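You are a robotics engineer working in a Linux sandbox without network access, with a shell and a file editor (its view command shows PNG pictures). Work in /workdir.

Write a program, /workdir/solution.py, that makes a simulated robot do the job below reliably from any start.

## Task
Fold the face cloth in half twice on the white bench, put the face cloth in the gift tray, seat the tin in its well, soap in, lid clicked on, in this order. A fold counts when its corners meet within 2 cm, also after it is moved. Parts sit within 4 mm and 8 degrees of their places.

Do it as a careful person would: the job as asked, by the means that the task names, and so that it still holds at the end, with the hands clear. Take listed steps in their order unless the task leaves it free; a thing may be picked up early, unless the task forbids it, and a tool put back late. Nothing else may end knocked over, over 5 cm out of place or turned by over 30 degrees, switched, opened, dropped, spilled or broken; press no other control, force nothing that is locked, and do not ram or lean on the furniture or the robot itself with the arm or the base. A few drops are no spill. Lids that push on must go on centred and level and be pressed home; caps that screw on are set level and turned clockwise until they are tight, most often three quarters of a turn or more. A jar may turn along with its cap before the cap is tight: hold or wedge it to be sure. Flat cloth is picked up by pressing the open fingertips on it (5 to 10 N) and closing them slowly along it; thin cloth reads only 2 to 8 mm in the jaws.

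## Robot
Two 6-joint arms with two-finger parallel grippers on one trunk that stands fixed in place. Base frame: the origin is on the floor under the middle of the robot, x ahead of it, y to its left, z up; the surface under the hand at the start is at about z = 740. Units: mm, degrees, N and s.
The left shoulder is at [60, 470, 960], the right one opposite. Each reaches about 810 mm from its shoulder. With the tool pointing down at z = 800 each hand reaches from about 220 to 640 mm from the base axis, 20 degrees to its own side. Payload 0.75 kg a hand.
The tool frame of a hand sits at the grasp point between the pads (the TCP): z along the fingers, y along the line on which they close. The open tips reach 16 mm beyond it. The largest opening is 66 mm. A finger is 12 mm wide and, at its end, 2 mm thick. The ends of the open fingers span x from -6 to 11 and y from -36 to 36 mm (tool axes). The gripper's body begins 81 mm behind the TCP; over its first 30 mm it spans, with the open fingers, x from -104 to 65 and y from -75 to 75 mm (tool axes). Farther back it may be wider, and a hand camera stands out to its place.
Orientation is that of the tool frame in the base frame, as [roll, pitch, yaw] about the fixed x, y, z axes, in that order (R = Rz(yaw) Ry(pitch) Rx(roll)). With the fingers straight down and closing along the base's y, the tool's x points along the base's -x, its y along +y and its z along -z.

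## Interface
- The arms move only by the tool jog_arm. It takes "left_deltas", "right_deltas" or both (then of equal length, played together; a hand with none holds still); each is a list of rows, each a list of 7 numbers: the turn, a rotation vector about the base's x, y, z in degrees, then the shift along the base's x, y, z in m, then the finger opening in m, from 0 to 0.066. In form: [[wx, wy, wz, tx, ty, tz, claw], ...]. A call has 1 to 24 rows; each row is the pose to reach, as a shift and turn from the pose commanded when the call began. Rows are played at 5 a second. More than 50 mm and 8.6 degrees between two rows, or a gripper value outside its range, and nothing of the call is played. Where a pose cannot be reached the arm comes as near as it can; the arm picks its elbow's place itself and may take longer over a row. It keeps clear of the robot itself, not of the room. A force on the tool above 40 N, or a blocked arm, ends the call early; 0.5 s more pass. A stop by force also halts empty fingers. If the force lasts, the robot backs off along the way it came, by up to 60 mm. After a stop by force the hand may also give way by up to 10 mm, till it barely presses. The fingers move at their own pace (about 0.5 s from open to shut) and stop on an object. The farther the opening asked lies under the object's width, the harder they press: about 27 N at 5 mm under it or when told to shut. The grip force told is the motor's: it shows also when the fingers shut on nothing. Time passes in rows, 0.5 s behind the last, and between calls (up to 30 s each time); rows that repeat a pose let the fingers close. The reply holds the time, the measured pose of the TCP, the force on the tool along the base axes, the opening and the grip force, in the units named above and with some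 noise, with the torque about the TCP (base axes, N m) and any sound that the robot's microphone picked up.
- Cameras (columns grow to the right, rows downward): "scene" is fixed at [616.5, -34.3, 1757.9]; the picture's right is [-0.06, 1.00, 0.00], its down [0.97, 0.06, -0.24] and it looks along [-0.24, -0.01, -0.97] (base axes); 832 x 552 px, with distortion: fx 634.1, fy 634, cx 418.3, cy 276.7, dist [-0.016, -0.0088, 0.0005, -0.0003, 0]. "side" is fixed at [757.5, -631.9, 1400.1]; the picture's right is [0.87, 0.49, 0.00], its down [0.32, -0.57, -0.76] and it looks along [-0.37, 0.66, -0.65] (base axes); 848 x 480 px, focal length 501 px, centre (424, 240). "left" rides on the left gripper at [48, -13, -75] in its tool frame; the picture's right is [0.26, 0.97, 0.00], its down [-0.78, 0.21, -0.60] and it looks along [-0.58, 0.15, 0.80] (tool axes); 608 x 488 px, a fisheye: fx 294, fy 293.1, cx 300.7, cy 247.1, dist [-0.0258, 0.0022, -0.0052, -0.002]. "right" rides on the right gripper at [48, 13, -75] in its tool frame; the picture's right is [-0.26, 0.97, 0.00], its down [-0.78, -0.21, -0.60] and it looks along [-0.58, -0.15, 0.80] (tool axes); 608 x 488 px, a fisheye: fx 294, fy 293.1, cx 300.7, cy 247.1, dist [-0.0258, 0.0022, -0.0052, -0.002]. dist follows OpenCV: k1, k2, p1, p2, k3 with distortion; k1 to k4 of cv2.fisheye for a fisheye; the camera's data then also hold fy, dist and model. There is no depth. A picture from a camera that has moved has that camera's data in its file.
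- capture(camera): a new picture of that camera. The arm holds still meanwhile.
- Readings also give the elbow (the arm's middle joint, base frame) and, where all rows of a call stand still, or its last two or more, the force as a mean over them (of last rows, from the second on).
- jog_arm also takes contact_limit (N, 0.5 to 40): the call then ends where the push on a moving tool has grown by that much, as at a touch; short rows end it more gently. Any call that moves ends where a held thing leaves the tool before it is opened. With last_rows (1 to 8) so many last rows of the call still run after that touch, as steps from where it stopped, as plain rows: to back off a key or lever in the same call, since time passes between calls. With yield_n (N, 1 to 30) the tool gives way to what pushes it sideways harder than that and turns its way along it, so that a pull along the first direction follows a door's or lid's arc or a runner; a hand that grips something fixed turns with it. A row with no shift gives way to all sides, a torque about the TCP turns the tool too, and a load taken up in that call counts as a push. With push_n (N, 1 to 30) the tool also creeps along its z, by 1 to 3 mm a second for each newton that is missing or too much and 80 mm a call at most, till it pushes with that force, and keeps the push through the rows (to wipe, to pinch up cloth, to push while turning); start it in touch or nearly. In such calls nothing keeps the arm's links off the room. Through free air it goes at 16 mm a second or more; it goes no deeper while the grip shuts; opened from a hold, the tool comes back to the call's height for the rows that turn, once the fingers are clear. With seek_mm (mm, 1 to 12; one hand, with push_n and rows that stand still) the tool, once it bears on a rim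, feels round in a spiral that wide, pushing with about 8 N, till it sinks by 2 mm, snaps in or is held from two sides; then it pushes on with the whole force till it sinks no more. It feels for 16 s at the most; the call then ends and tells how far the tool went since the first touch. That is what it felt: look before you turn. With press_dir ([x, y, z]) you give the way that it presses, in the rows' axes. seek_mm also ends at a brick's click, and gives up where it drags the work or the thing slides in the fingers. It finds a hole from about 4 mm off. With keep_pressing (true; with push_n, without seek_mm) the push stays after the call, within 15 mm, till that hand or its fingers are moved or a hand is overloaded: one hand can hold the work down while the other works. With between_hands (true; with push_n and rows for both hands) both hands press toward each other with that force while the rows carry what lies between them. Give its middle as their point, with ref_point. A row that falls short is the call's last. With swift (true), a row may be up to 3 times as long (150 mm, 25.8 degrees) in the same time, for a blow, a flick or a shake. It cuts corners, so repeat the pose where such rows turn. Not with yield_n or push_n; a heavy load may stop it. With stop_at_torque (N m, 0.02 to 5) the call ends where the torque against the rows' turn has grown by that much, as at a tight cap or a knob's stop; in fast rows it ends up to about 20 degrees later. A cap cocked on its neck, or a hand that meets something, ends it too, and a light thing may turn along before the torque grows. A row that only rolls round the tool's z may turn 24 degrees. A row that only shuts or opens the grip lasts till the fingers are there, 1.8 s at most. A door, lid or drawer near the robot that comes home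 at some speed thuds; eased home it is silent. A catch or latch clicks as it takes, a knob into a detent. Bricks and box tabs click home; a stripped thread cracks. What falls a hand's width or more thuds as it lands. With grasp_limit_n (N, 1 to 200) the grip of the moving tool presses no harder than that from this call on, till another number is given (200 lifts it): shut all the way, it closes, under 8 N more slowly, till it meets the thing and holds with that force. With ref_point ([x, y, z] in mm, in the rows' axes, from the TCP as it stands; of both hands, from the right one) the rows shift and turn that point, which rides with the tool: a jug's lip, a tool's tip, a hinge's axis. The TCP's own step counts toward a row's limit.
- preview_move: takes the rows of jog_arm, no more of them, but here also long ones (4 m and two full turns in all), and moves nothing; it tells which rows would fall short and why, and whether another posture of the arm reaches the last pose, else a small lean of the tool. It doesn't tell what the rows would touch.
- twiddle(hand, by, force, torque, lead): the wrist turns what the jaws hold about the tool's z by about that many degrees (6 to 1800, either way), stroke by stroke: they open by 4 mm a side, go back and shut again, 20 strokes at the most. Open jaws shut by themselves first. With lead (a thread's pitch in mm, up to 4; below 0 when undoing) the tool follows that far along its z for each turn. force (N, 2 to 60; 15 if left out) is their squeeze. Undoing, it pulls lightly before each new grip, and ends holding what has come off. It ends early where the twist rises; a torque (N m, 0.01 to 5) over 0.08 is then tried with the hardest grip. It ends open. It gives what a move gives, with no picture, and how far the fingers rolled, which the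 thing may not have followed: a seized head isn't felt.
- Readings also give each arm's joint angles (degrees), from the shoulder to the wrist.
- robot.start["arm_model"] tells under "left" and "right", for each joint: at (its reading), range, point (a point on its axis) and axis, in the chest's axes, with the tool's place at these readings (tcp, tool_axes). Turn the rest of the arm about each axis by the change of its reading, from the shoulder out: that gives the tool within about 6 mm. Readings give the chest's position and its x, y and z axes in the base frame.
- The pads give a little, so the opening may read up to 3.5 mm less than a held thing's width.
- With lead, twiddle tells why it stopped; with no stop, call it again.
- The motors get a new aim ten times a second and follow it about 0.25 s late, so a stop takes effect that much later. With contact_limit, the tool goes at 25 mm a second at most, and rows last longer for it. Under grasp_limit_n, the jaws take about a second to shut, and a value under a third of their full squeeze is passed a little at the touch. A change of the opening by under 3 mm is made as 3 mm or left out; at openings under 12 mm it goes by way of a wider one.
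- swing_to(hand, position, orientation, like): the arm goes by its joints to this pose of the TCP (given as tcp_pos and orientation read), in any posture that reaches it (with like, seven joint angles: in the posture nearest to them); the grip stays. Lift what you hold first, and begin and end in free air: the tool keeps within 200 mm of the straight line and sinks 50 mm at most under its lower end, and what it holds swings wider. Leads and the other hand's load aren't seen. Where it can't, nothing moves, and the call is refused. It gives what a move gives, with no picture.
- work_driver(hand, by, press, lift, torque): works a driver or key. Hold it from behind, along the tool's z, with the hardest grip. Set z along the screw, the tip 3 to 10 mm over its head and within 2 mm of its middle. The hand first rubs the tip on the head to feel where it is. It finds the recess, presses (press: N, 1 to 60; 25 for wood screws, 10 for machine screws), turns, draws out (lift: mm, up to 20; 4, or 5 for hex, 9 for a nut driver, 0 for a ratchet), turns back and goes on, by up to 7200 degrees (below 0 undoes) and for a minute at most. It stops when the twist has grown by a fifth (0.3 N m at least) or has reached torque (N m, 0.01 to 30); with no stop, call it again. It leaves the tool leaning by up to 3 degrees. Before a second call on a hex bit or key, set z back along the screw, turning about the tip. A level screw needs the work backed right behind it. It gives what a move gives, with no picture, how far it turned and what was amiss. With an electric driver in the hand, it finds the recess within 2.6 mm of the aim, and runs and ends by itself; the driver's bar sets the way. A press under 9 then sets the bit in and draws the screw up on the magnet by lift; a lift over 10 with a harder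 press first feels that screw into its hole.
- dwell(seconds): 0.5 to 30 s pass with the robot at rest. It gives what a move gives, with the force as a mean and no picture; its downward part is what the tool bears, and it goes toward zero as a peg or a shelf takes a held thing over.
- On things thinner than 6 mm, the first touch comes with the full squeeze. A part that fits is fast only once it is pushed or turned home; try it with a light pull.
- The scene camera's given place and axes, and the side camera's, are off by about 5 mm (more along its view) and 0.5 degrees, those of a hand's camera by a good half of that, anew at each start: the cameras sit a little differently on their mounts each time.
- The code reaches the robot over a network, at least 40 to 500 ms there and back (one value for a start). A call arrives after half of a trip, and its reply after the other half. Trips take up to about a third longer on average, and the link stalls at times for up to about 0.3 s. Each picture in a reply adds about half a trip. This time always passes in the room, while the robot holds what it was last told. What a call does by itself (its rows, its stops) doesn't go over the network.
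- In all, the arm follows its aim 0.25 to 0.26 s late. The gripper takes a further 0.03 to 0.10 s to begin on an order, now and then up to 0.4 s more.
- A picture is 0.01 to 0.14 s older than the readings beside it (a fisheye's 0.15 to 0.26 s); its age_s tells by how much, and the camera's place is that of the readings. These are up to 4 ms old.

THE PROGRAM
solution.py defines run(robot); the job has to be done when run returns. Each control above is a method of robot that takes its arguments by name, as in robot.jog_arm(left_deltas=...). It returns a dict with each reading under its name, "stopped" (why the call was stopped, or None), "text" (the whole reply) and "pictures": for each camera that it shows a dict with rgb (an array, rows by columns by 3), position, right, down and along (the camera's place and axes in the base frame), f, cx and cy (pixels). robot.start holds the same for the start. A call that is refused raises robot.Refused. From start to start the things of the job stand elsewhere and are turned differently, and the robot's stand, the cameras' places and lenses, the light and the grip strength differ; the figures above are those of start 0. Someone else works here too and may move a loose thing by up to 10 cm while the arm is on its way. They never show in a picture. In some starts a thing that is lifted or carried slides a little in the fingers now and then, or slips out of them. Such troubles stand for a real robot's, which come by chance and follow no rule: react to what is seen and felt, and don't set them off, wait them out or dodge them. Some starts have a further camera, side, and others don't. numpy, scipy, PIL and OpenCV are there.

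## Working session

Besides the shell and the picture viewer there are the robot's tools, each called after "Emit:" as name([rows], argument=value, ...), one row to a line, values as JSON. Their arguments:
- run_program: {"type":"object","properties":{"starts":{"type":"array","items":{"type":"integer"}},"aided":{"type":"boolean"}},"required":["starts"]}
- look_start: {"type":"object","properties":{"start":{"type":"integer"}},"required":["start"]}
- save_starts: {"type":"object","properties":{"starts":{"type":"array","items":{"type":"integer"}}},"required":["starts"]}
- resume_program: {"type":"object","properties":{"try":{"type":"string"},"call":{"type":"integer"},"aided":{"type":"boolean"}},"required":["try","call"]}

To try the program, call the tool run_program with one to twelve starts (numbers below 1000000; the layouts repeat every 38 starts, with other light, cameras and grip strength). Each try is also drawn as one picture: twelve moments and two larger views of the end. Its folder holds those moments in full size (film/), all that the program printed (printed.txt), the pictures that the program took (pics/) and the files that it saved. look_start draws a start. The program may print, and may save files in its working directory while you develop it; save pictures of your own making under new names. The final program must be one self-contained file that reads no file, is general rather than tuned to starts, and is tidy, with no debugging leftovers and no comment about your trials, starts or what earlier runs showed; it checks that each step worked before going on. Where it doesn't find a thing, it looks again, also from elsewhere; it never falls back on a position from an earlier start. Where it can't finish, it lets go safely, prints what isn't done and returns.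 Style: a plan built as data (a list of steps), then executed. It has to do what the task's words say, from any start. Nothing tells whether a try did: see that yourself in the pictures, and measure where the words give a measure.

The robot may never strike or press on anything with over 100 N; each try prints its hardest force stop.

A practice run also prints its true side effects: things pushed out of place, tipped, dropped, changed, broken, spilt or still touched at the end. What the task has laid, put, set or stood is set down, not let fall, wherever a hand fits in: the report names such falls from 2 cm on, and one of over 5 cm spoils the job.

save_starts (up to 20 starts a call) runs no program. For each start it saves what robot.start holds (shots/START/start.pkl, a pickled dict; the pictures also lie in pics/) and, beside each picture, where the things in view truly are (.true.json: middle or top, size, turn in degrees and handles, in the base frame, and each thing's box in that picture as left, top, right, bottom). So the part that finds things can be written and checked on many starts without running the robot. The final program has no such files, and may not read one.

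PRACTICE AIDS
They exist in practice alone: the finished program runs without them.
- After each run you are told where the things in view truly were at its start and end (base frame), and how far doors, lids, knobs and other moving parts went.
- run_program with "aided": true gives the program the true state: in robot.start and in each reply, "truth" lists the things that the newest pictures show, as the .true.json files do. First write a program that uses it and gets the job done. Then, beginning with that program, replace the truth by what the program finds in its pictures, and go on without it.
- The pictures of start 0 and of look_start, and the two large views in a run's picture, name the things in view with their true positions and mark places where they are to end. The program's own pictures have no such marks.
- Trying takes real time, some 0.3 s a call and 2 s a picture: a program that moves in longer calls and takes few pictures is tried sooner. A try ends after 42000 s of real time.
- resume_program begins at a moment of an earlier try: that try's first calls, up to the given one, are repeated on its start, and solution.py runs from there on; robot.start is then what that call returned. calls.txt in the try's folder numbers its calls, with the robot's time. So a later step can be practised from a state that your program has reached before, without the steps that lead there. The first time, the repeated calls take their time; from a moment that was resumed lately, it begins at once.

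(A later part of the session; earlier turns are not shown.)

```bash
cd /workdir && cat src/a_base.py src/e_arm.py
```

```text
"""Folds a face cloth twice, lays it in a gift tray and packs a soap tin beside it.

Lengths are in mm, angles in degrees and forces in N. A pose is a 4 x 4 matrix.
The world frame is the base frame, with its height tied to the bench top.
"""
import copy
from collections import namedtuple
from contextlib import suppress

import cv2
import numpy as np

BENCH = 740.0
WORK_AREA = (170.0, 930.0, -620.0, 640.0)   # x from, x to, y from, y to
UP = np.array([0.0, 0.0, 1.0])
HANDS = ("left", "right")
SIDE = {"left": 1, "right": -1}
EDGE_SLOPE = 0.008                          # least change per pixel that counts as an edge

OPEN = 66.0
FINGERTIPS = (5.5, 0.0, 16.0)               # in the tool frame
WRIST = (0.0, 0.0, -200.0)
REACH = 584.0                               # from shoulder to wrist
PLAY = np.array([0.2, 0.58, 0.44, 0.07, 0.09, 0.12])   # by how much each joint trails its command

# The tray in its own frame: x runs toward the end with the well.
TRAY_HALF = (151.0, 111.0)
TRAY_WALL, TRAY_HEIGHT, TRAY_FLOOR = 6.0, 28.0, 5.0
DIVIDER_X, BLOCK_HEIGHT = 70.0, 15.0
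WELL_X, WELL_RADIUS = 112.0, 26.6
COMPARTMENT_X = -37.5
TIN_TOP = 33.0                              # above the bench, when seated
TIN_BORE = 24.7                             # radius
LID_RISE = 3.2                              # of the lid's top above the tin's, when clicked on
LID_RING = (18.0, 22.0)                     # radii of the gold ring on the lid


class Trouble(Exception):
    """A step did not go as meant and has to be begun anew."""


class Undone(Trouble):
    """The step before this one has to be done again."""


# ---------------------------------------------------------------- geometry

def unit(vector):
    vector = np.asarray(vector, float)
    return vector / np.linalg.norm(vector, axis=-1, keepdims=True)


def heading(azimuth):
    return np.array([np.cos(np.radians(azimuth)), np.sin(np.radians(azimuth)), 0.0])


def azimuth_of(vector):
    return float(np.degrees(np.arctan2(vector[1], vector[0])))


def wrapped(angle):
    return (angle + 180.0) % 360.0 - 180.0


def level(point, height):
    return np.array([point[0], point[1], height], float)


def turn(vector):
    return cv2.Rodrigues(np.radians(np.asarray(vector, float)))[0]


def turn_vector(rotation):
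    skew = (rotation - rotation.T)[[2, 0, 1], [1, 2, 0]] / 2
    sine = np.linalg.norm(skew)
    return skew * np.degrees(np.arctan2(sine, (np.trace(rotation) - 1) / 2)) / max(sine, 1e-12)


def frame(position=(0, 0, 0), rotation=np.eye(3)):
    pose = np.eye(4)
    pose[:3, :3], pose[:3, 3] = rotation, position
    return pose


def inverse(pose):
    return frame(-pose[:3, 3] @ pose[:3, :3], pose[:3, :3].T)


def place(pose, points):
    return np.asarray(points, float) @ pose[:3, :3].T + pose[:3, 3]


def nudged(pose, step, pivot=None):
    """The pose shifted by step[:3] and turned by step[3:] about the pivot or its own origin."""
    pivot, rotation = pose[:3, 3] if pivot is None else pivot, turn(step[3:])
    return frame(pivot + rotation @ (pose[:3, 3] - pivot) + step[:3], rotation @ pose[:3, :3])


def moved(pose, shift):
    return frame(pose[:3, 3] + shift, pose[:3, :3])


def step_between(start, end):
    return np.r_[end[:3, 3] - start[:3, 3], turn_vector(end[:3, :3] @ start[:3, :3].T)]


def solve(misfit, guess, spread, scale, rounds=4):
    """Robust least squares for unknowns that are expected within spread of zero."""
    x, spread = np.array(guess, float), np.asarray(spread, float)
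    for _ in range(rounds):
        error = misfit(x)
        slopes = np.array([(misfit(x + dx) - error) / 1e-3 for dx in np.eye(len(x)) * 1e-3])
        weighted = slopes / (1 + (error / scale) ** 2)
        x -= np.linalg.solve(weighted @ slopes.T + np.diag(spread ** -2.0), weighted @ error + x / spread ** 2)
    return x


# ---------------------------------------------------------------- the arms

def tool_pose(target, azimuth, lean=0.0, roll=0.0, point=(0, 0, 0)):
    """Puts a point of the tool frame on the target, with the hand facing the azimuth.

    lean swings the fingertips forward about the line on which they close, roll swings them to the left.
    """
    rotation = turn(UP * azimuth) @ turn([roll, 0, 0]) @ turn([0, -lean, 0]) @ np.diag([-1.0, 1.0, -1.0])
    return frame(target - rotation @ np.asarray(point, float), rotation)


def waypoints(start, goals, step, swing):
    """Poses of each hand in equally many even steps from start through the goals."""
    poses = {hand: [] for hand in goals}
    for ends in zip(*goals.values()):
        ends = dict(zip(goals, ends))
        gaps = {hand: step_between(start[hand], ends[hand]) for hand in goals}
        count = int(max(max(np.linalg.norm(gap[:3]) / step, np.linalg.norm(gap[3:]) / swing) for gap in gaps.values())) + 1
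        for hand in goals:
            poses[hand] += [nudged(start[hand], gaps[hand] * (k + 1) / count) for k in range(count)]
        start = ends
    return poses


class Arm:
    """An arm's joints, with what is learnt about where its tool and camera truly are."""

    def __init__(self, hand, start):
        model = start["arm_model"][hand]
        chest = frame(start["chest position"], np.array(start["chest axes"], float).T)
        self.hand = hand
        self.moving = [i for i, axis in enumerate(model["axis"]) if np.any(axis)]
        self.rest = np.array(model["at"], float)[self.moving]
        self.limits = np.array(model["range"], float)[self.moving]
        self.points = place(chest, model["point"])[self.moving]
        self.axes = unit(np.array(model["axis"], float)[self.moving]) @ chest[:3, :3].T
        u, _, v = np.linalg.svd(np.array(model["tool_axes"], float).T)
        self.rest_pose = chest @ frame(model["tcp"], u @ v)
        self.shoulder = self.points[1]
        self.offsets, self.shift, self.lead = np.zeros(6), np.zeros(3), np.zeros(6)
        self.read(start)
        self.opening = float(np.clip(self.width, 0, OPEN))
        self.stated_mount = self.mount = inverse(self.forward(self.joints)[0]) @ stated_pose(start["pictures"][hand])

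    def read(self, reply):
        self.joints = np.array(reply[self.hand + "_joint angles"], float)[self.moving]
        self.width = float(reply[self.hand + "_grip_width"])
        self.force = np.array(reply[self.hand + "_force"], float)
        roll, pitch, yaw = reply[self.hand + "_orientation"]
        stated = frame(reply[self.hand + "_tcp_pos"], turn([0, 0, yaw]) @ turn([0, pitch, 0]) @ turn([roll, 0, 0]))
        self.joints = self.backward(stated, self.joints)

    def forward(self, joints):
        """The tool pose by the arm's model, and its change per degree of each joint."""
        chain, axes, points = np.eye(4), [], []
        for axis, point, angle in zip(self.axes, self.points, joints - self.rest):
            axes.append(chain[:3, :3] @ axis)
            points.append(place(chain, point))
            rotation = turn(axis * angle)
            chain = chain @ frame(point - rotation @ point, rotation)
        pose = chain @ self.rest_pose
        return pose, np.hstack([np.radians(np.cross(axes, pose[:3, 3] - points)), axes]).T

    def backward(self, pose, joints):
        for _ in range(25):
            reached, slopes = self.forward(joints)
            gap = step_between(reached, pose)
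            if np.abs(gap).max() < 0.005:
                break
            joints = joints + np.clip(np.linalg.solve(slopes.T @ slopes + 1e-3 * np.eye(6), slopes.T @ gap), -15, 15)
        return joints

    def true_pose(self, joints):
        return moved(self.forward(joints + self.offsets)[0], self.shift)

    @property
    def pose(self):
        return self.true_pose(self.joints)

    @property
    def tips(self):
        return place(self.pose, FINGERTIPS)

    def reaches(self, pose, spare=0.0):
        return np.linalg.norm(place(pose, WRIST) - self.shoulder) <= REACH - spare

    def toward(self, point):
        return azimuth_of(point - self.shoulder)

    def raised_to(self, height):
        """The present pose lifted to at least this height, and drawn in where the arm's length demands it."""
        pose = moved(self.pose, UP * max(0, height - self.pose[2, 3]))
        while not self.reaches(pose, -8):
            pose = moved(pose, -5 * heading(self.toward(pose[:3, 3])))
        return pose

    def least_lean(self, poses_at, least=0, most=45):
        """The smallest lean at which all the poses that poses_at(lean) lists are within reach."""
        for lean in range(least, most + 1):
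            if all(self.reaches(pose) for pose in poses_at(lean)):
                return lean
        raise Trouble("out of the %s hand's reach" % self.hand)

    def margin(self, goals):
        """By how many degrees the joints stay clear of their stops, and the wrist of being straight, on the way."""
        if not all(self.reaches(pose) for pose in goals):
            return -90.0
        joints = np.array([entry[1] for entry in self.commands(waypoints({0: self.pose}, {0: goals}, 60, 12)[0])])
        stops = np.minimum(joints - self.limits[:, 0], self.limits[:, 1] - joints).min()
        return min(2 * stops - 16, np.abs(joints[:, 4]).min() - 12)

    def commands(self, poses):
        """For each true pose: the command that leads every joint by its play, the joints and that lead."""
        joints, lead, plan = self.joints, self.lead, []
        for pose in poses:
            goal = self.backward(moved(pose, -self.shift), joints + self.offsets) - self.offsets
            joints, lead = goal, np.clip(lead + 12 * (goal - joints), -PLAY, PLAY)
            plan.append((self.forward(joints + lead)[0], joints, lead))
        return plan


def reaching(arm, point, azimuth, least=0, roll=0.0):
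    """The most upright pose within reach that has the fingertips on the point."""
    def pose(lean):
        return tool_pose(point, azimuth, lean, roll, FINGERTIPS)
    return pose(arm.least_lean(lambda lean: [pose(lean)], least))


def tilted_into_reach(arm, pose):
    """The pose tilted about its fingertips toward the shoulder, as far as the arm's length demands."""
    tips = place(pose, FINGERTIPS)
    axis = heading(arm.toward(tips) - 90)

    def tilted(angle):
        return nudged(pose, np.r_[0, 0, 0, axis * angle], tips)
    return tilted(arm.least_lean(lambda angle: [tilted(angle)]))


class Rig:
    """The robot, moved and seen through in the true world frame."""

    def __init__(self, robot):
        self.robot = robot
        self.arms = {hand: Arm(hand, robot.start) for hand in HANDS}
        self.left, self.right = self.arms["left"], self.arms["right"]
        self.sounds = ""
        self.fixed = {name: stated_pose(picture) for name, picture in robot.start["pictures"].items() if name not in HANDS}
        self.whites = {name: View(picture, stated_pose(picture)).white for name, picture in robot.start["pictures"].items()}

    def jog(self, rows, **options):
        try:
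            reply = self.robot.jog_arm(**{hand + "_deltas": rows[hand] for hand in rows}, **options)
        except self.robot.Refused as refusal:
            raise Trouble("move refused: %s" % refusal)
        for arm in self.arms.values():
            arm.read(reply)
        for hand in rows:
            self.arms[hand].opening = rows[hand][-1][6] * 1000
        self.sounds += str(reply.get("heard") or "")
        return reply

    def follow(self, goals, step=34.0, opening=None, hold=0, **options):
        """Takes the hands through their lists of poses. Only a move with a contact limit may end early."""
        poses = waypoints({hand: self.arms[hand].pose for hand in goals}, goals, step, 6.5)
        count = len(next(iter(poses.values())))
        plans = {hand: self.arms[hand].commands(poses[hand]) for hand in goals}
        before = {hand: self.arms[hand].forward(self.arms[hand].joints + self.arms[hand].lead)[0] for hand in goals}
        commands = waypoints(before, {hand: [entry[0] for entry in plans[hand]] for hand in goals}, 49.0, 8.4)
        for hand in goals:
            commands[hand] += commands[hand][-1:] * hold
        total = len(next(iter(commands.values())))
        for first in range(0, total, 24):
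            rows = {}
            for hand in goals:
                claw = (self.arms[hand].opening if opening is None else opening) / 1000
                steps = [step_between(before[hand], pose) for pose in commands[hand][first:first + 24]]
                rows[hand] = [[*map(float, gap[3:]), *map(float, gap[:3] / 1000), float(claw)] for gap in steps]
                before[hand] = commands[hand][first:first + 24][-1]
            reply = self.jog(rows, **options)
            if reply["stopped"]:
                break
        for hand in goals:
            _, joints, lead = plans[hand][count - 1]
            arm = self.arms[hand]
            arm.lead = np.clip(lead + (0 if reply["stopped"] else joints - arm.joints), -PLAY, PLAY)
        if reply["stopped"] and "contact_limit" not in options:
            raise Trouble("move stopped: %s" % reply["stopped"])
        return reply

    def trace(self, hand, poses, openings):
        """Plays one pose and one opening in each row."""
        arm = self.arms[hand]
        plan, before = arm.commands(poses), arm.forward(arm.joints + arm.lead)[0]
        for first in range(0, len(plan), 24):
            commands = [entry[0] for entry in plan[first:first + 24]]
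            steps = [step_between(before, command) for command in commands]
            self.jog({hand: [[*map(float, gap[3:]), *map(float, gap[:3] / 1000), float(opening / 1000)]
                             for gap, opening in zip(steps, openings[first:])]})
            before = commands[-1]
        arm.lead = plan[-1][2]

    def go(self, goals, within=3.0, tries=5, **options):
        """Follows the poses, then corrects until the hands are that close to the last ones."""
        self.follow(goals, **options)
        for _ in range(tries):
            off = {hand: poses[-1:] for hand, poses in goals.items() if self.distance(hand, poses[-1]) > within}
            if not off:
                return
            self.follow(off, hold=1)

    def settle(self, hand, pose, within=1.0, tries=4):
        """Comes down onto the pose with every joint running the same way each time, so that its play does not matter."""
        arm = self.arms[hand]
        above, goal = (entry[1] for entry in arm.commands([moved(pose, UP * 12), pose]))
        way = np.where(goal > above - 0.05, 1, -1)
        run_up = way * np.maximum(np.abs(goal - above), 2.8 * PLAY + 0.5)
        for _ in range(tries):
            self.follow({hand: [arm.true_pose(goal - run_up * share) for share in (1, 1, 0.7, 0.45, 0.25, 0.1, 0)]}, hold=2)
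            arm.lead = way * PLAY
            miss = arm.tips - place(pose, FINGERTIPS)
            if np.linalg.norm(miss * [1, 1, 0.4]) < within:
                break

    def sink(self, hand, depth):
        """Goes straight down from where the hand has settled, which keeps each joint on its side of its play."""
        claw = self.arms[hand].opening / 1000
        self.jog({hand: [[0.0] * 5 + [float(-depth * share / 1000), claw] for share in (0.25, 0.5, 0.75, 1, 1, 1)]})

    def distance(self, hand, pose):
        gap = step_between(self.arms[hand].pose, pose)
        return max(np.linalg.norm(gap[:3]), np.linalg.norm(gap[3:]))

    def grip(self, hands, opening, rows=2, **options):
        return self.jog({hand: [[0.0] * 6 + [opening / 1000]] * rows for hand in hands}, **options)

    def press(self, hand, force, openings):
        """Pushes down while the fingers go through the openings. The wrist gives outward under load, so the push is aimed inward."""
        arm = self.arms[hand]
        slant = np.radians(np.clip(75 - np.linalg.norm((arm.tips - arm.shoulder)[:2]) / 15, 0, 50))
        direction = -UP * np.cos(slant) - heading(arm.toward(arm.tips)) * np.sin(slant)
        for _ in range(4):
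            reply = self.jog({hand: [[0.0] * 6 + [opening / 1000] for opening in openings]}, grasp_limit_n=200,
                             push_n=float(max(force * np.cos(slant), 1)), press_dir=direction.tolist())
            if "left the tool" not in str(reply["stopped"]):
                break
            openings = openings[int(np.argmin(np.abs(np.subtract(openings, arm.width)))):]

    def look(self, camera, mask=True):
        picture = self.robot.capture(camera=camera)["pictures"][camera]
        if camera not in HANDS:
            return View(picture, self.fixed[camera], self.whites[camera])
        arm = self.arms[camera]
        arm.joints = arm.backward(stated_pose(picture) @ inverse(arm.stated_mount), arm.joints)
        view = View(picture, arm.pose @ arm.mount, self.whites[camera])
        for body in finger_bodies(arm.width) if mask else ():
            view.hide(place(arm.pose, body))
        return view
```

```bash
cd /workdir && cat src/y_plan.py src/d_cloth.py dev/hooks.py dev/x23.py dev/resume2.py dev/x20.py
```

```text
# ---------------------------------------------------------------- the plan

Step = namedtuple("Step", "name action check tries")

PLAN = [
    Step("get to know the left arm", calibrate_left, None, 4),
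    Step("get to know the right arm", calibrate_right, None, 4),
    Step("fold the cloth once", fold_away, cloth_is_halved, 4),
    Step("fold the cloth a second time", fold_across, cloth_is_quartered, 4),
    Step("lay the cloth in the tray", carry_cloth, cloth_is_in_tray, 4),
    Step("seat the tin in its well", seat_tin, tin_is_seated, 6),
    Step("put the soap in the tin", add_soap, soap_is_in, 6),
    Step("set the lid on the tin", set_lid, lid_is_set, 6),
    Step("click the lid on", click_lid, lid_has_clicked, 4),
]


def attempt(job, step):
    """Does a step once. Returns by how many steps that has brought the job on."""
    done = True
    for function in filter(None, (step.action, step.check)):
        try:
            done = function(job) or function is step.action
        except Trouble as trouble:
            print("%s: %s" % (step.name, trouble))
            job.let_go_safely()
            if isinstance(trouble, Undone):
                return -1
            done = False
    if not done:
        print("%s: not achieved in this attempt" % step.name)
    return int(done)


def carry_out(job, plan):
    """Works through the plan for as long as each step has tries left. Returns the steps that are not done."""
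    tries, index = [step.tries for step in plan], 0
    while index < len(plan) and tries[index]:
        tries[index] -= 1
        index += attempt(job, plan[index])
    return plan[index:]


def run(robot):
    job = Job(robot)
    not_done = carry_out(job, PLAN)
    job.let_go_safely()
    print("Not done: %s." % "; ".join(step.name for step in not_done) if not_done else "All done.")


# ---------------------------------------------------------------- the cloth and the bench

def cloth_mask(view, points):
    """Which of the points the cloth covers in the view."""
    teal, green = (view.at(image, points) for image in (view.teal, view.green))
    sure = (teal > 0.12) & view.sees(points)
    if sure.sum() < 50:
        return np.zeros_like(sure)
    share = 0.5 if view.fisheye else 0.8
    return ((teal > share * np.median(teal[sure])) | (green > 0.5 * np.median(green[sure]))) & view.sees(points)


def cloth_outline(view, height=3.0):
    """Points round the largest teal patch, anticlockwise and about 1 mm apart, or None."""
    chart = Chart(BENCH + height, 1.0)
    patch = cv2.morphologyEx(cloth_mask(view, chart.points).astype(np.uint8), cv2.MORPH_OPEN, np.ones((3, 3)))
    contour = max(cv2.findContours(patch, cv2.RETR_EXTERNAL, cv2.CHAIN_APPROX_NONE)[0], key=cv2.contourArea, default=None)
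    return chart.world(contour[::-1, 0]) if contour is not None and cv2.contourArea(contour) > 3000 else None


def cloth_end(view, point, outward, lanes):
    """How far beyond the point the cloth ends, on lines that lie these distances to its left. None where that is hidden."""
    along = np.arange(-50.0, 60.0, 0.5)
    points = point + np.cross(UP, outward) * np.asarray(lanes, float)[:, None, None] + outward * along[:, None]
    cloth, bare = cloth_mask(view, points), view.sees(points) & (view.at(view.light, points) > 0.45)
    last = len(along) - 1 - np.argmax(cloth[:, ::-1], 1)
    ends = [along[k] for lane, k in enumerate(last) if k > 4 and cloth[lane, k - 4] and bare[lane, k + 8:k + 32].any()]
    return float(np.median(ends)) if len(ends) >= 3 else None


def outline_edge(outline):
    tangents = unit(np.roll(outline, -4, 0) - np.roll(outline, 4, 0) + 1e-9)
    return Edge(outline[::8], tangents[::8], "green", -1)


def area_of(outline):
    return cv2.contourArea(outline[:, :2].astype(np.float32))


def corners_of(outline, azimuth=None):
    """The near left, near right, far right and far left corner of an outline that is about square to the azimuth."""
    if azimuth is None:
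        azimuth = (cv2.minAreaRect(outline[:, :2].astype(np.float32))[2] + 45) % 90 - 45
    corners = []
    for diagonal in (135, -135, -45, 45):
        index = np.argmax(outline @ heading(azimuth + diagonal))
        sides = [cv2.fitLine(outline[(index + way * np.arange(8, 40)) % len(outline), :2].astype(np.float32),
                             cv2.DIST_HUBER, 0, 0.01, 0.01).ravel() for way in (-1, 1)]
        normals = np.array([[-side[1], side[0]] for side in sides], float)
        crossing = np.linalg.lstsq(normals, [normal @ side[2:] for normal, side in zip(normals, sides)], rcond=None)[0]
        sharp = np.linalg.norm(crossing - outline[index, :2]) < 10
        corners.append(level(crossing, outline[index, 2]) if sharp else outline[index])
    return np.array(corners)


def outer_corner(outline, outward):
    """The right-angled corner that just encloses all layers where the outline points that way."""
    axes = turn(UP * (outward - 45))
    tip = outline[np.argmax(outline @ heading(outward))]
    return axes @ (outline[np.linalg.norm(outline - tip, axis=1) < 30] @ axes).max(0)


def bench_edges(view, inside):
    """The x of the bench's near edge and the y of its right edge, given points that lie on the bench."""
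    chart = Chart(BENCH, 2.0)
    light, seen = view.at(view.light, chart.points), view.sees(chart.points)
    found = []
    for axis in (0, 1):
        places = chart.points[0, :, 0] if axis == 0 else chart.points[:, 0, 1]
        before, after = (np.roll(light, shift, 1 - axis) for shift in (1, -1))
        rise = np.clip(after - before - 0.02, 0, 0.15) * np.roll(seen, 5, 1 - axis) * (np.roll(light, -4, 1 - axis) > 0.6)
        length = rise.sum(axis) / 0.15 * chart.cell * (places < inside[:, axis].min() - 3) * (places > places[5])
        found.append(places[np.argmax(length)] if length.max() > 100 else inside[:, axis].min())
    return found


def clutter(view):
    """Points of the bench plane that are covered by something other than the cloth."""
    chart = Chart(BENCH, 3.0)
    light, yellow, teal = (view.at(image, chart.points) for image in (view.light, view.yellow, view.teal))
    near_cloth = cv2.dilate((teal > 0.1).astype(np.uint8), np.ones((7, 7))) > 0
    covered = ((light < 0.58) | (yellow > 0.08)) & ~near_cloth & view.sees(chart.points)
    return chart.points[cv2.morphologyEx(covered.astype(np.uint8), cv2.MORPH_OPEN, np.ones((2, 2))) > 0]


# ---- dev hooks
import pickle, builtins, sys, traceback, time as _time
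np.set_printoptions(precision=1, suppress=True, linewidth=200)
_OUT = open('out.txt', 'w')
def note(*a): builtins.print(*a, file=_OUT, flush=True)
class Spy:
    def __init__(s, robot):
        s.robot, s.start, s.Refused, s.log, s.truth, s.time = robot, robot.start, robot.Refused, [], {}, 0
        s.take(robot.start)
    def take(s, r):
        tr = r.get('truth')
        if isinstance(tr, dict): tr = tr['things']
        for t in tr or []:
            if 'centre' in t or t['name'] == 'white bench': s.truth[t['name']] = t
        s.time = r.get('time', s.time)
    def __getattr__(s, name):
        def call(**k):
            r = getattr(s.robot, name)(**k); s.take(r)
            s.log.append((name, k, r))
            if name == 'capture': note(len(s.log), 'capture', k['camera'])
            else:
                hs = [h for h in HANDS if h + '_deltas' in k]
                note(len(s.log), name, 't', r.get('time'), {a: b for a, b in k.items() if 'deltas' not in a} or '',
                     *['%s n%d %s F%s w%s' % (h[0], len(k[h + '_deltas']), np.array(r[h + '_tcp_pos']), np.array(r[h + '_force']), r[h + '_grip_width']) for h in hs], r['stopped'] or '')
            return r
        return call
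LAYOUTS={(528, -172): 0, (504, -229): 1, (535, -55): 2, (547, -192): 3, (502, -126): 4, (569, -114): 5, (519, -187): 6, (561, -174): 7, (515, -216): 8, (456, -69): 9, (541, -204): 10, (516, -167): 11, (496, -126): 12, (450, -85): 13, (570, -78): 14, (480, -226): 15, (510, -221): 16, (486, -248): 17, (524, -122): 18, (516, -221): 19, (559, -143): 20, (504, -21): 21, (517, -96): 22, (467, -146): 23, (525, -134): 24, (550, -177): 25, (521, -64): 26, (471, -132): 27, (498, -128): 28, (501, -223): 29, (464, -2): 30, (434, -138): 31, (486, -108): 32, (501, -93): 33, (495, -196): 34, (539, -171): 35, (533, -148): 36, (532, -252): 37}
def layout():
    c=[t for t in (SPY.start['truth']['things'] if isinstance(SPY.start['truth'],dict) else SPY.start['truth']) if t['name']=='face cloth'][0]['centre']
    return LAYOUTS[min(LAYOUTS,key=lambda k:abs(k[0]-c[0])+abs(k[1]-c[1]))]
def run(robot):
    global SPY
    SPY = Spy(robot); job = Job(SPY); SPY.job = job; SPY.extra = {}
    try: experiment(job)
    except Exception: builtins.print(traceback.format_exc().split('\n')[-2][-200:]); note(traceback.format_exc())
    finally:
        for e in SPY.log:
            for p in e[2].get('pictures', {}).values(): p.pop('rgb', None)
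        cal = {h: (a.offsets, a.shift, a.mount) for h, a in job.rig.arms.items()}
        st = {**SPY.start, "pictures": {c: {k: v for k, v in p.items() if k != "rgb"} for c, p in SPY.start["pictures"].items()}}
        pickle.dump(dict(start=st, log=SPY.log, cal=cal, fixed=job.rig.fixed, tray=job.tray, extra=SPY.extra), open('log.pkl', 'wb'))
def prepare(job):
    calibrate_left(job); t=SPY.truth['gift tray']; SPY.W=job.tray@inverse(frame(level(t['centre'],740),turn(UP*t['yaw']))); SPY.W=frame(job.tray[:3,3]-level(t['centre'],740))
    calibrate_right(job); tcorners(); note('cal',job.rig.right.offsets,job.rig.right.shift,SPY.W[:3,3])
ORDER=[]
def tcorners():
    c=np.array(SPY.truth['face cloth']['own_corners'],float)
    if not ORDER:
        a=np.degrees(np.arctan2(*(c-c.mean(0))[:,[1,0]].T)); ORDER.extend(int(np.argmin(np.abs(wrapped(a-t)))) for t in (135,-135,-45,45))
    return place(SPY.W,c[ORDER])
def I(a): return ' '.join('%d'%round(x) for x in np.ravel(a))
NAMES={'tin':'soap tin','soap':'round soap','lid':'soap tin lid'}
LOOKS={}; P={}
def probe(job,tag,data=None):
    job=SPY.job; rig=job.rig
    if tag in('spot','hover','gripped','held','well','opened','seated'):
        arm=rig.left; SPY.extra.setdefault('parts',[]).append((tag,len(SPY.log),arm.pose,arm.width,[tuple(d) if isinstance(d,Fit) else d for d in data],dict(SPY.truth)))
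        if tag=='well' or NAMES[data[0]] not in SPY.truth: return
        t=SPY.truth['gift tray']; T=SPY.W@frame(level(t['centre'],740),turn(UP*t['yaw']))
        name,f=data[:2]; t=SPY.truth[NAMES[name]]; h={'tin':28,'soap':24,'lid':13}[name]; c=place(SPY.W,t['centre'])
        note('##',tag,name,'true',c,'tilt',t['tilt'],'in tray',place(inverse(T),c+UP*h/2),'tips-top',arm.tips-c-UP*h/2,
             *(['fit-true',place(f.pose,(0,0,-h/2))-c,'tilt %.1f sup %.2f seen %.2f'%(tilt_of(f.pose),f.support,f.seen)] if f else ['nofit'])); return
    for c in LOOKS.get(tag,[]): rig.look(c)
    c=tcorners(); tips={h:a.tips for h,a in rig.arms.items()}
    SPY.extra.setdefault('probe',[]).append((tag,len(SPY.log),c,tips,{h:a.width for h,a in rig.arms.items()},data,SPY.truth['face cloth']['top_z'],dict(P),{h:a.pose for h,a in rig.arms.items()}))
    note('##',tag,c.round().tolist())
    if tag in('fold2','carried','end'): print(tag[0]+'%d'%np.linalg.norm(c[:,None,:2]-c[:,:2],axis=2).max(),end=' ')
LOOKS.update(pinch3=['left'],down3=['left'],open3=['left'],carried=['left'],down2=['left'])
def experiment(job):
    prepare(job)
    left=carry_out(job,PLAN[2:5])
    if left: print('FAILED',left[0].name)
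# ---- resume support without pictures
def run(robot):
    global SPY
    t=robot.start['time']; tcp=np.array(robot.start['left_tcp_pos'])
    S=min(STATES,key=lambda s:abs(s['time']-t)+np.abs(tcp-s['tcp']).sum()); print(S['run'],'dt %.1f'%(t-S['time']),np.abs(tcp-S['tcp']).max().round(1),end=' ')
    SPY=Spy(robot); SPY.truth={**S['truth'],**SPY.truth}; SPY.W=S['W']; SPY.extra={}; now=robot.start
    pics={c:robot.capture(camera=c)['pictures'][c]['rgb'] for c in S['start']['pictures']}
    SPY.start={**S['start'],'pictures':{c:{**p,'rgb':pics[c]} for c,p in S['start']['pictures'].items()}}
    job=SPY.job=Job(SPY); rig=job.rig; job.tray,job.near_edge,rig.fixed=S['tray'],S['near_edge'],S['fixed']
    for h,a in rig.arms.items():
        a.offsets,a.shift,a.mount=S['cal'][h]; a.read(now); a.opening=float(np.clip(a.width,0,OPEN))
    try: experiment(job)
    except Exception: builtins.print(traceback.format_exc().split('\n')[-2][-200:]); note(traceback.format_exc())
    finally:
        for e in SPY.log:
            for p in e[2].get('pictures', {}).values(): p.pop('rgb', None)
        cal = {h: (a.offsets, a.shift, a.mount) for h, a in job.rig.arms.items()}
        pickle.dump(dict(start=S['start'], log=SPY.log, cal=cal, fixed=job.rig.fixed, tray=job.tray, extra=SPY.extra, source=S['run']), open('log.pkl', 'wb'))
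LOOKS.update(pinch3=['left'],down3=['left'],open3=['left'],carried=['left'])
P.update(pin=59.4,tip=22,twist=0,rise=26,last=11)
SCOOP_OPENINGS = np.arange(66.0, 23.0, -3.0)
def scooping(corner, lean):
    rolls = -np.degrees(np.arcsin(SCOOP_GAP / (SCOOP_OPENINGS + 2)))
    return [corner @ tool_pose((P['pin'], -24, SCOOP_GAP), 90, lean, roll, np.add(FINGERTIPS, (0, -opening / 2, 0)))
            for opening, roll in zip(SCOOP_OPENINGS, rolls)]
def draping(arm, corner, lean):
    grip, inward, out = scooping(corner, lean)[-1], corner[:3, :3] @ heading(-45), []
    tips = place(grip, FINGERTIPS)
    for back, height, _ in DRAPE:
        if back == 0: height = P['rise']
        flatter = P['last'] if back == 0 else min(P['tip'], 27) if height < 60 else P['tip']
        twisted = nudged(grip, np.r_[0, 0, 0, grip[:3, 2] * P['twist'] * np.interp(height, [30, 56, 92], [0, 0.6, 1])], tips)
        out.append(tilted_into_reach(arm, nudged(twisted, np.r_[inward * back + UP * height, -corner[:3, 1] * flatter], tips)))
    return out
def experiment(job):
    t0=_time.time()
    carry_cloth(job); survey_cloth(job,2); probe(job,'end'); print('real %d s'%(_time.time()-t0))
```

```bash
cd /workdir && grep -n "def finger_bodies" -A14 src/*.py && cat dev/t67.py dev/t68.py && grep -n "class Job" -A75 src/f_cal.py src/h_pack.py | cut -d- -f3- | head -110; cat dev/m11.py
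```

```text
src/b_view.py:208:def finger_bodies(opening):
src/b_view.py-209-    """Corners of convex bodies that hold the fingers and their knuckles, in the tool frame."""
src/b_view.py-210-    blade = [(10, -1.2, 17), (-2.5, -1.2, 17), (10, 2, 17), (-2.5, 2, 17), (22, -1.2, -45), (-24, 3, -45),
src/b_view.py-211-             (23, 30, -45), (-24, 30, -45)]
src/b_view.py-212-    knuckle = [(21, -1.2, -29), (21, 26, -29), (-24, 3, -45), (-24, 40, -40), (24, -1.2, -70), (24, 45, -70),
src/b_view.py-213-               (-40, 3, -70), (-40, 60, -70)]
src/b_view.py-214-    return [(np.array(body) + [0, opening / 2, 0]) * [1, side, 1] for body in (blade, knuckle) for side in (-1, 1)]
src/b_view.py-215-
src/b_view.py-216-
src/b_view.py-217-# ---------------------------------------------------------------- the tray
src/b_view.py-218-
src/b_view.py-219-def tray_outline(eye):
src/b_view.py-220-    """The edges between tray and bench, anticlockwise."""
src/b_view.py-221-    x, y = TRAY_HALF
src/b_view.py-222-    right, left = (0 if side * eye[1] > y else TRAY_HEIGHT for side in (-1, 1))
from ld import *
load(globals())
I=lambda a:' '.join('%3d'%round(x) for x in np.ravel(a))
tags=sys.argv[2].split(','); cycles=[int(c) for c in sys.argv[3]]
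for run in sorted(glob.glob('runs/%s_*'%sys.argv[1]),key=lambda r:int(r.split('start')[1])):
    st=run.split('start')[1]
    if sys.argv[4:] and st not in sys.argv[4:]: continue
    R=Replay(run[5:]); pr=R.d['extra']['probe']; idx=[i for i,p in enumerate(pr) if p[0]=='fold2']+[len(pr)]
    for cyc,(i,j) in enumerate(zip(idx,idx[1:])):
        if cyc not in cycles: continue
        Q=pr[j-1][7]; print(st,'cyc',cyc,{k:Q[k] for k in('gap','steep','tip3','lean') if k in Q}); K=None; seen=set()
        for p in pr[i:j]:
            if p[5] is not None: K=p[5]
            if p[0] not in tags or p[0] in seen: continue
            seen.add(p[0]); c=place(inverse(K),p[2]); w=p[4]['left']; t=place(inverse(K)@p[8]['left'],[(3.5,w/2+2,16),(3.5,-w/2,16)])
            print('   %-8s'%p[0],' |'.join(I(c[k]) for k in(3,0,1,2)),'|| lo',I(t[0]),'up',I(t[1,[0,2]]),'w %4.1f'%w,'s %d'%np.linalg.norm(p[2][:,None,:2]-p[2][:,:2],axis=2).max())
from ld import *
load(globals())
I=lambda a:' '.join('%3d'%round(x) for x in np.ravel(a))
keys=sys.argv[2].split(',') if len(sys.argv)>2 else []; rows=[]
for run in sorted(glob.glob('runs/%s_*'%sys.argv[1]),key=lambda r:int(r.split('start')[1])):
    st=run.split('start')[1]
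    R=Replay(run[5:]); pr=R.d['extra'].get('probe',[]); idx=[i for i,p in enumerate(pr) if p[0]=='fold2']+[len(pr)]
    for cyc,(i,j) in enumerate(zip(idx,idx[1:])):
        Q=pr[j-1][7]; K=None; g={}
        for p in pr[i:j]:
            if p[5] is not None: K=p[5]
            w=p[4]['left']; g.setdefault(p[0],(place(inverse(K),p[2]),place(inverse(K)@p[8]['left'],[(3.5,w/2+2,16),(3.5,-w/2,16)]),w))
        if 'carried' not in g: continue
        a,b=g['fold2'][0],g['carried'][0]; sp=lambda c:np.linalg.norm(c[:,None,:2]-c[:,:2],axis=2).max()
        d=(b-b[2])-(a-a[2]); o=[3,0,1]
        rows.append((I([Q[k] for k in keys]),'%3s.%d'%(st,cyc),I([g[t][1][0,2] for t in('touch3','down3','open3')]),I([g['pinch3'][2],g['down3'][2]]),I((a-a[2])[o,:2]),I(d[o,0]),I(d[o,1]),I(b[:,:2].mean(0)),I(b[[3,0,1,2],2]),I([sp(a),sp(b)])))
print(keys,'|st|lo z touch,down,open|w|before c3 c0 c1 (xy rel c2)|dx 3 0 1|dy 3 0 1|mean|z|spread')
for r in sorted(rows): print(*r,sep='|')
src/f_cal.py:5:class Job:
    """The robot and what is known about the work so far."""

    def __init__(self, robot):
        self.rig = Rig(robot)
        self.tray = self.scene = self.near_edge = None
        self.free_spot = None       # a place on the bench that is clear once the cloth has gone
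        self.bottom_corner = None   # where the lowest of the folded cloth's four corners lies
        self.way_down = {}          # for each hand that holds something: poses that lead to a place for putting it down
        self.let_go_at = {}         # for each part that was taken to the well: where its top was left

    def let_go_safely(self):
        """Sets down what the hands hold, opens them and takes them away."""
        rig, way_down, self.way_down = self.rig, self.way_down, {}
        with suppress(Trouble):
            for hand in way_down:
                rig.grip([hand], 0)
            if any(rig.arms[hand].width > 2 for hand in way_down):
                rig.follow({hand: [rig.arms[hand].raised_to(poses[0][2, 3])] + poses for hand, poses in way_down.items()}, step=16, hold=2)
        for hand, arm in rig.arms.items():
            with suppress(Trouble):
                rig.grip([hand], min(arm.width + 24, OPEN), 3)
                self.park([hand])

    def park(self, hands=HANDS):
        """Lifts the hands and takes them out to their own sides, clear of the work and of the cameras' view."""
        goals = {}
        for hand in hands:
            arm = self.rig.arms[hand]
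            rest = tool_pose(level(arm.shoulder + [280, SIDE[hand] * 10, 0], BENCH + 230), 0)
            if self.rig.distance(hand, rest) > 25:
                goals[hand] = [arm.raised_to(BENCH + 130), rest]
        if goals:
            self.rig.follow(goals, step=44, hold=1)

    def aim(self, hand, target, distance, swing=0.0, lean=10):
        """A pose within reach whose camera has the target in the free part of its picture."""
        arm = self.rig.arms[hand]
        for extra in range(0, 300, 20):
            for angle in range(lean, 51, 2):
                pose = tool_pose(target, arm.toward(target) + swing, angle,
                                 point=(30 - 0.22 * (distance + extra + 75), 0, distance + extra))
                if arm.reaches(pose, 8):
                    return pose
        raise Trouble("no view within reach")

    def overviews(self):
        """Views of the bench with the hands out of the way: from the scene camera, then from each hand."""
        self.park()
        self.scene = self.rig.look("scene")
        yield self.scene
        for hand in HANDS:
            self.rig.follow({hand: [self.aim(hand, np.array([520, SIDE[hand] * 170, BENCH]), 330)]}, step=44, hold=2)
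            view = self.rig.look(hand)
            self.park([hand])
            yield view

    def search(self, name, locate):
        for view in self.overviews():
            found = locate(view)
            if found is not None:
                return found
        raise Trouble("the %s was not found" % name)


def update_tray(job, scene):
    """Finds the tray anew where arm and cloth leave it in sight, and returns by how much it has moved."""
    covered = (scene.teal > 0.1) | ((scene.light < 0.4) & (scene.warm < 0.1))
    covered = cv2.dilate(cv2.morphologyEx(covered.astype(np.uint8), cv2.MORPH_OPEN, np.ones((4, 4))), np.ones((5, 5)))
    view, before = scene.posed(scene.pose), job.tray
    view.clear = scene.clear * (1 - covered)
    fit = find_tray(view, [15, 15, 0.5, 0.1, 0.1, 5], azimuth_of(job.tray[:3, 0]))
    if fit:
        job.tray = upright(fit.pose)
    return np.linalg.norm(step_between(before, job.tray))

import sys,json,traceback; sys.path.insert(0,'/workdir/dev'); from mock import *
import os; os.chdir('/tmp')
G={}; exec(open('/workdir/solution.py').read(),G); globals().update({k:v for k,v in G.items() if k[0]!='_'})
G['probe']=G['note']=lambda *a,**k:None; G['check_hold']=G['check_unmoved']=lambda *a:None
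def rect(c,w,h,az=0):
    P=[c+heading(az)*a*w/2+heading(az+90)*b*h/2 for a,b in((-1,1),(-1,-1),(1,-1),(1,1),(-1,1))]
    return np.vstack([np.linspace(p,q,int(np.linalg.norm(q-p)),endpoint=False) for p,q in zip(P,P[1:])])
for n in map(int,sys.argv[1:]) if sys.argv[1:] else range(38):
    m=Mock(G,n); job=Job(m)
    try:
        job.park(); job.scene=job.rig.look('scene'); job.tray=find_tray(job.scene,[15,15,8,.5,.5,5]).pose; job.tray=frame(level(job.tray[:3,3],740),turn(UP*azimuth_of(job.tray[:3,0])))
        T=json.load(open('/workdir/shots/%d/pics/000_scene.true.json'%n))['things']
        pts=np.vstack([np.array(t['centre'])-[0,28,0] for t in T if 'centre' in t and t['name'] in('soap tin','soap tin lid','round soap')]+[np.array(t['centre'])-[0,135,0] for t in T if 'centre' in t and t['name']=='tin board']+[place(job.tray,(151,-111,0))])
        G['clutter']=lambda v:np.repeat(pts,5,0)
        C=np.array([t for t in T if t['name']=='face cloth'][0]['own_corners'],float); o0=rect(C.mean(0),303,303,(azimuth_of(C[1]-C[0])+45)%90-45)
        s=frame(folding_site(job.scene,o0)); far,ll=s[:2,3]
        o1=rect(place(s,(-76,-151,3)),152,302); o2=rect(place(s,(-66,-88,3)),152,152); o3=rect(place(job.tray,(COMPARTMENT_X,0,10)),152,152,azimuth_of(job.tray[:3,0])+90)
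        G['cloth_end']=lambda *a:0
        for f,o,o_ in((fold_away,o0,o1),(fold_across,o1,o1),(carry_cloth,o2,o2),(carry_cloth,o3,o3)):
            G['cloth_outline']=lambda v,h=3:o_; G['survey_cloth']=lambda job,n,o=o:(job.park(),o)[1]; f(job); assert not job.way_down
        for v in job.overviews(): pass
        print('%d:%d,%d'%(n,far,ll),m.worst[:1] or '',end=' ')
    except Exception: print('\n',n,[l.strip()[17:60] for l in traceback.format_exc().split("\n") if "line" in l][1:4],traceback.format_exc().split('\n')[-2])
```

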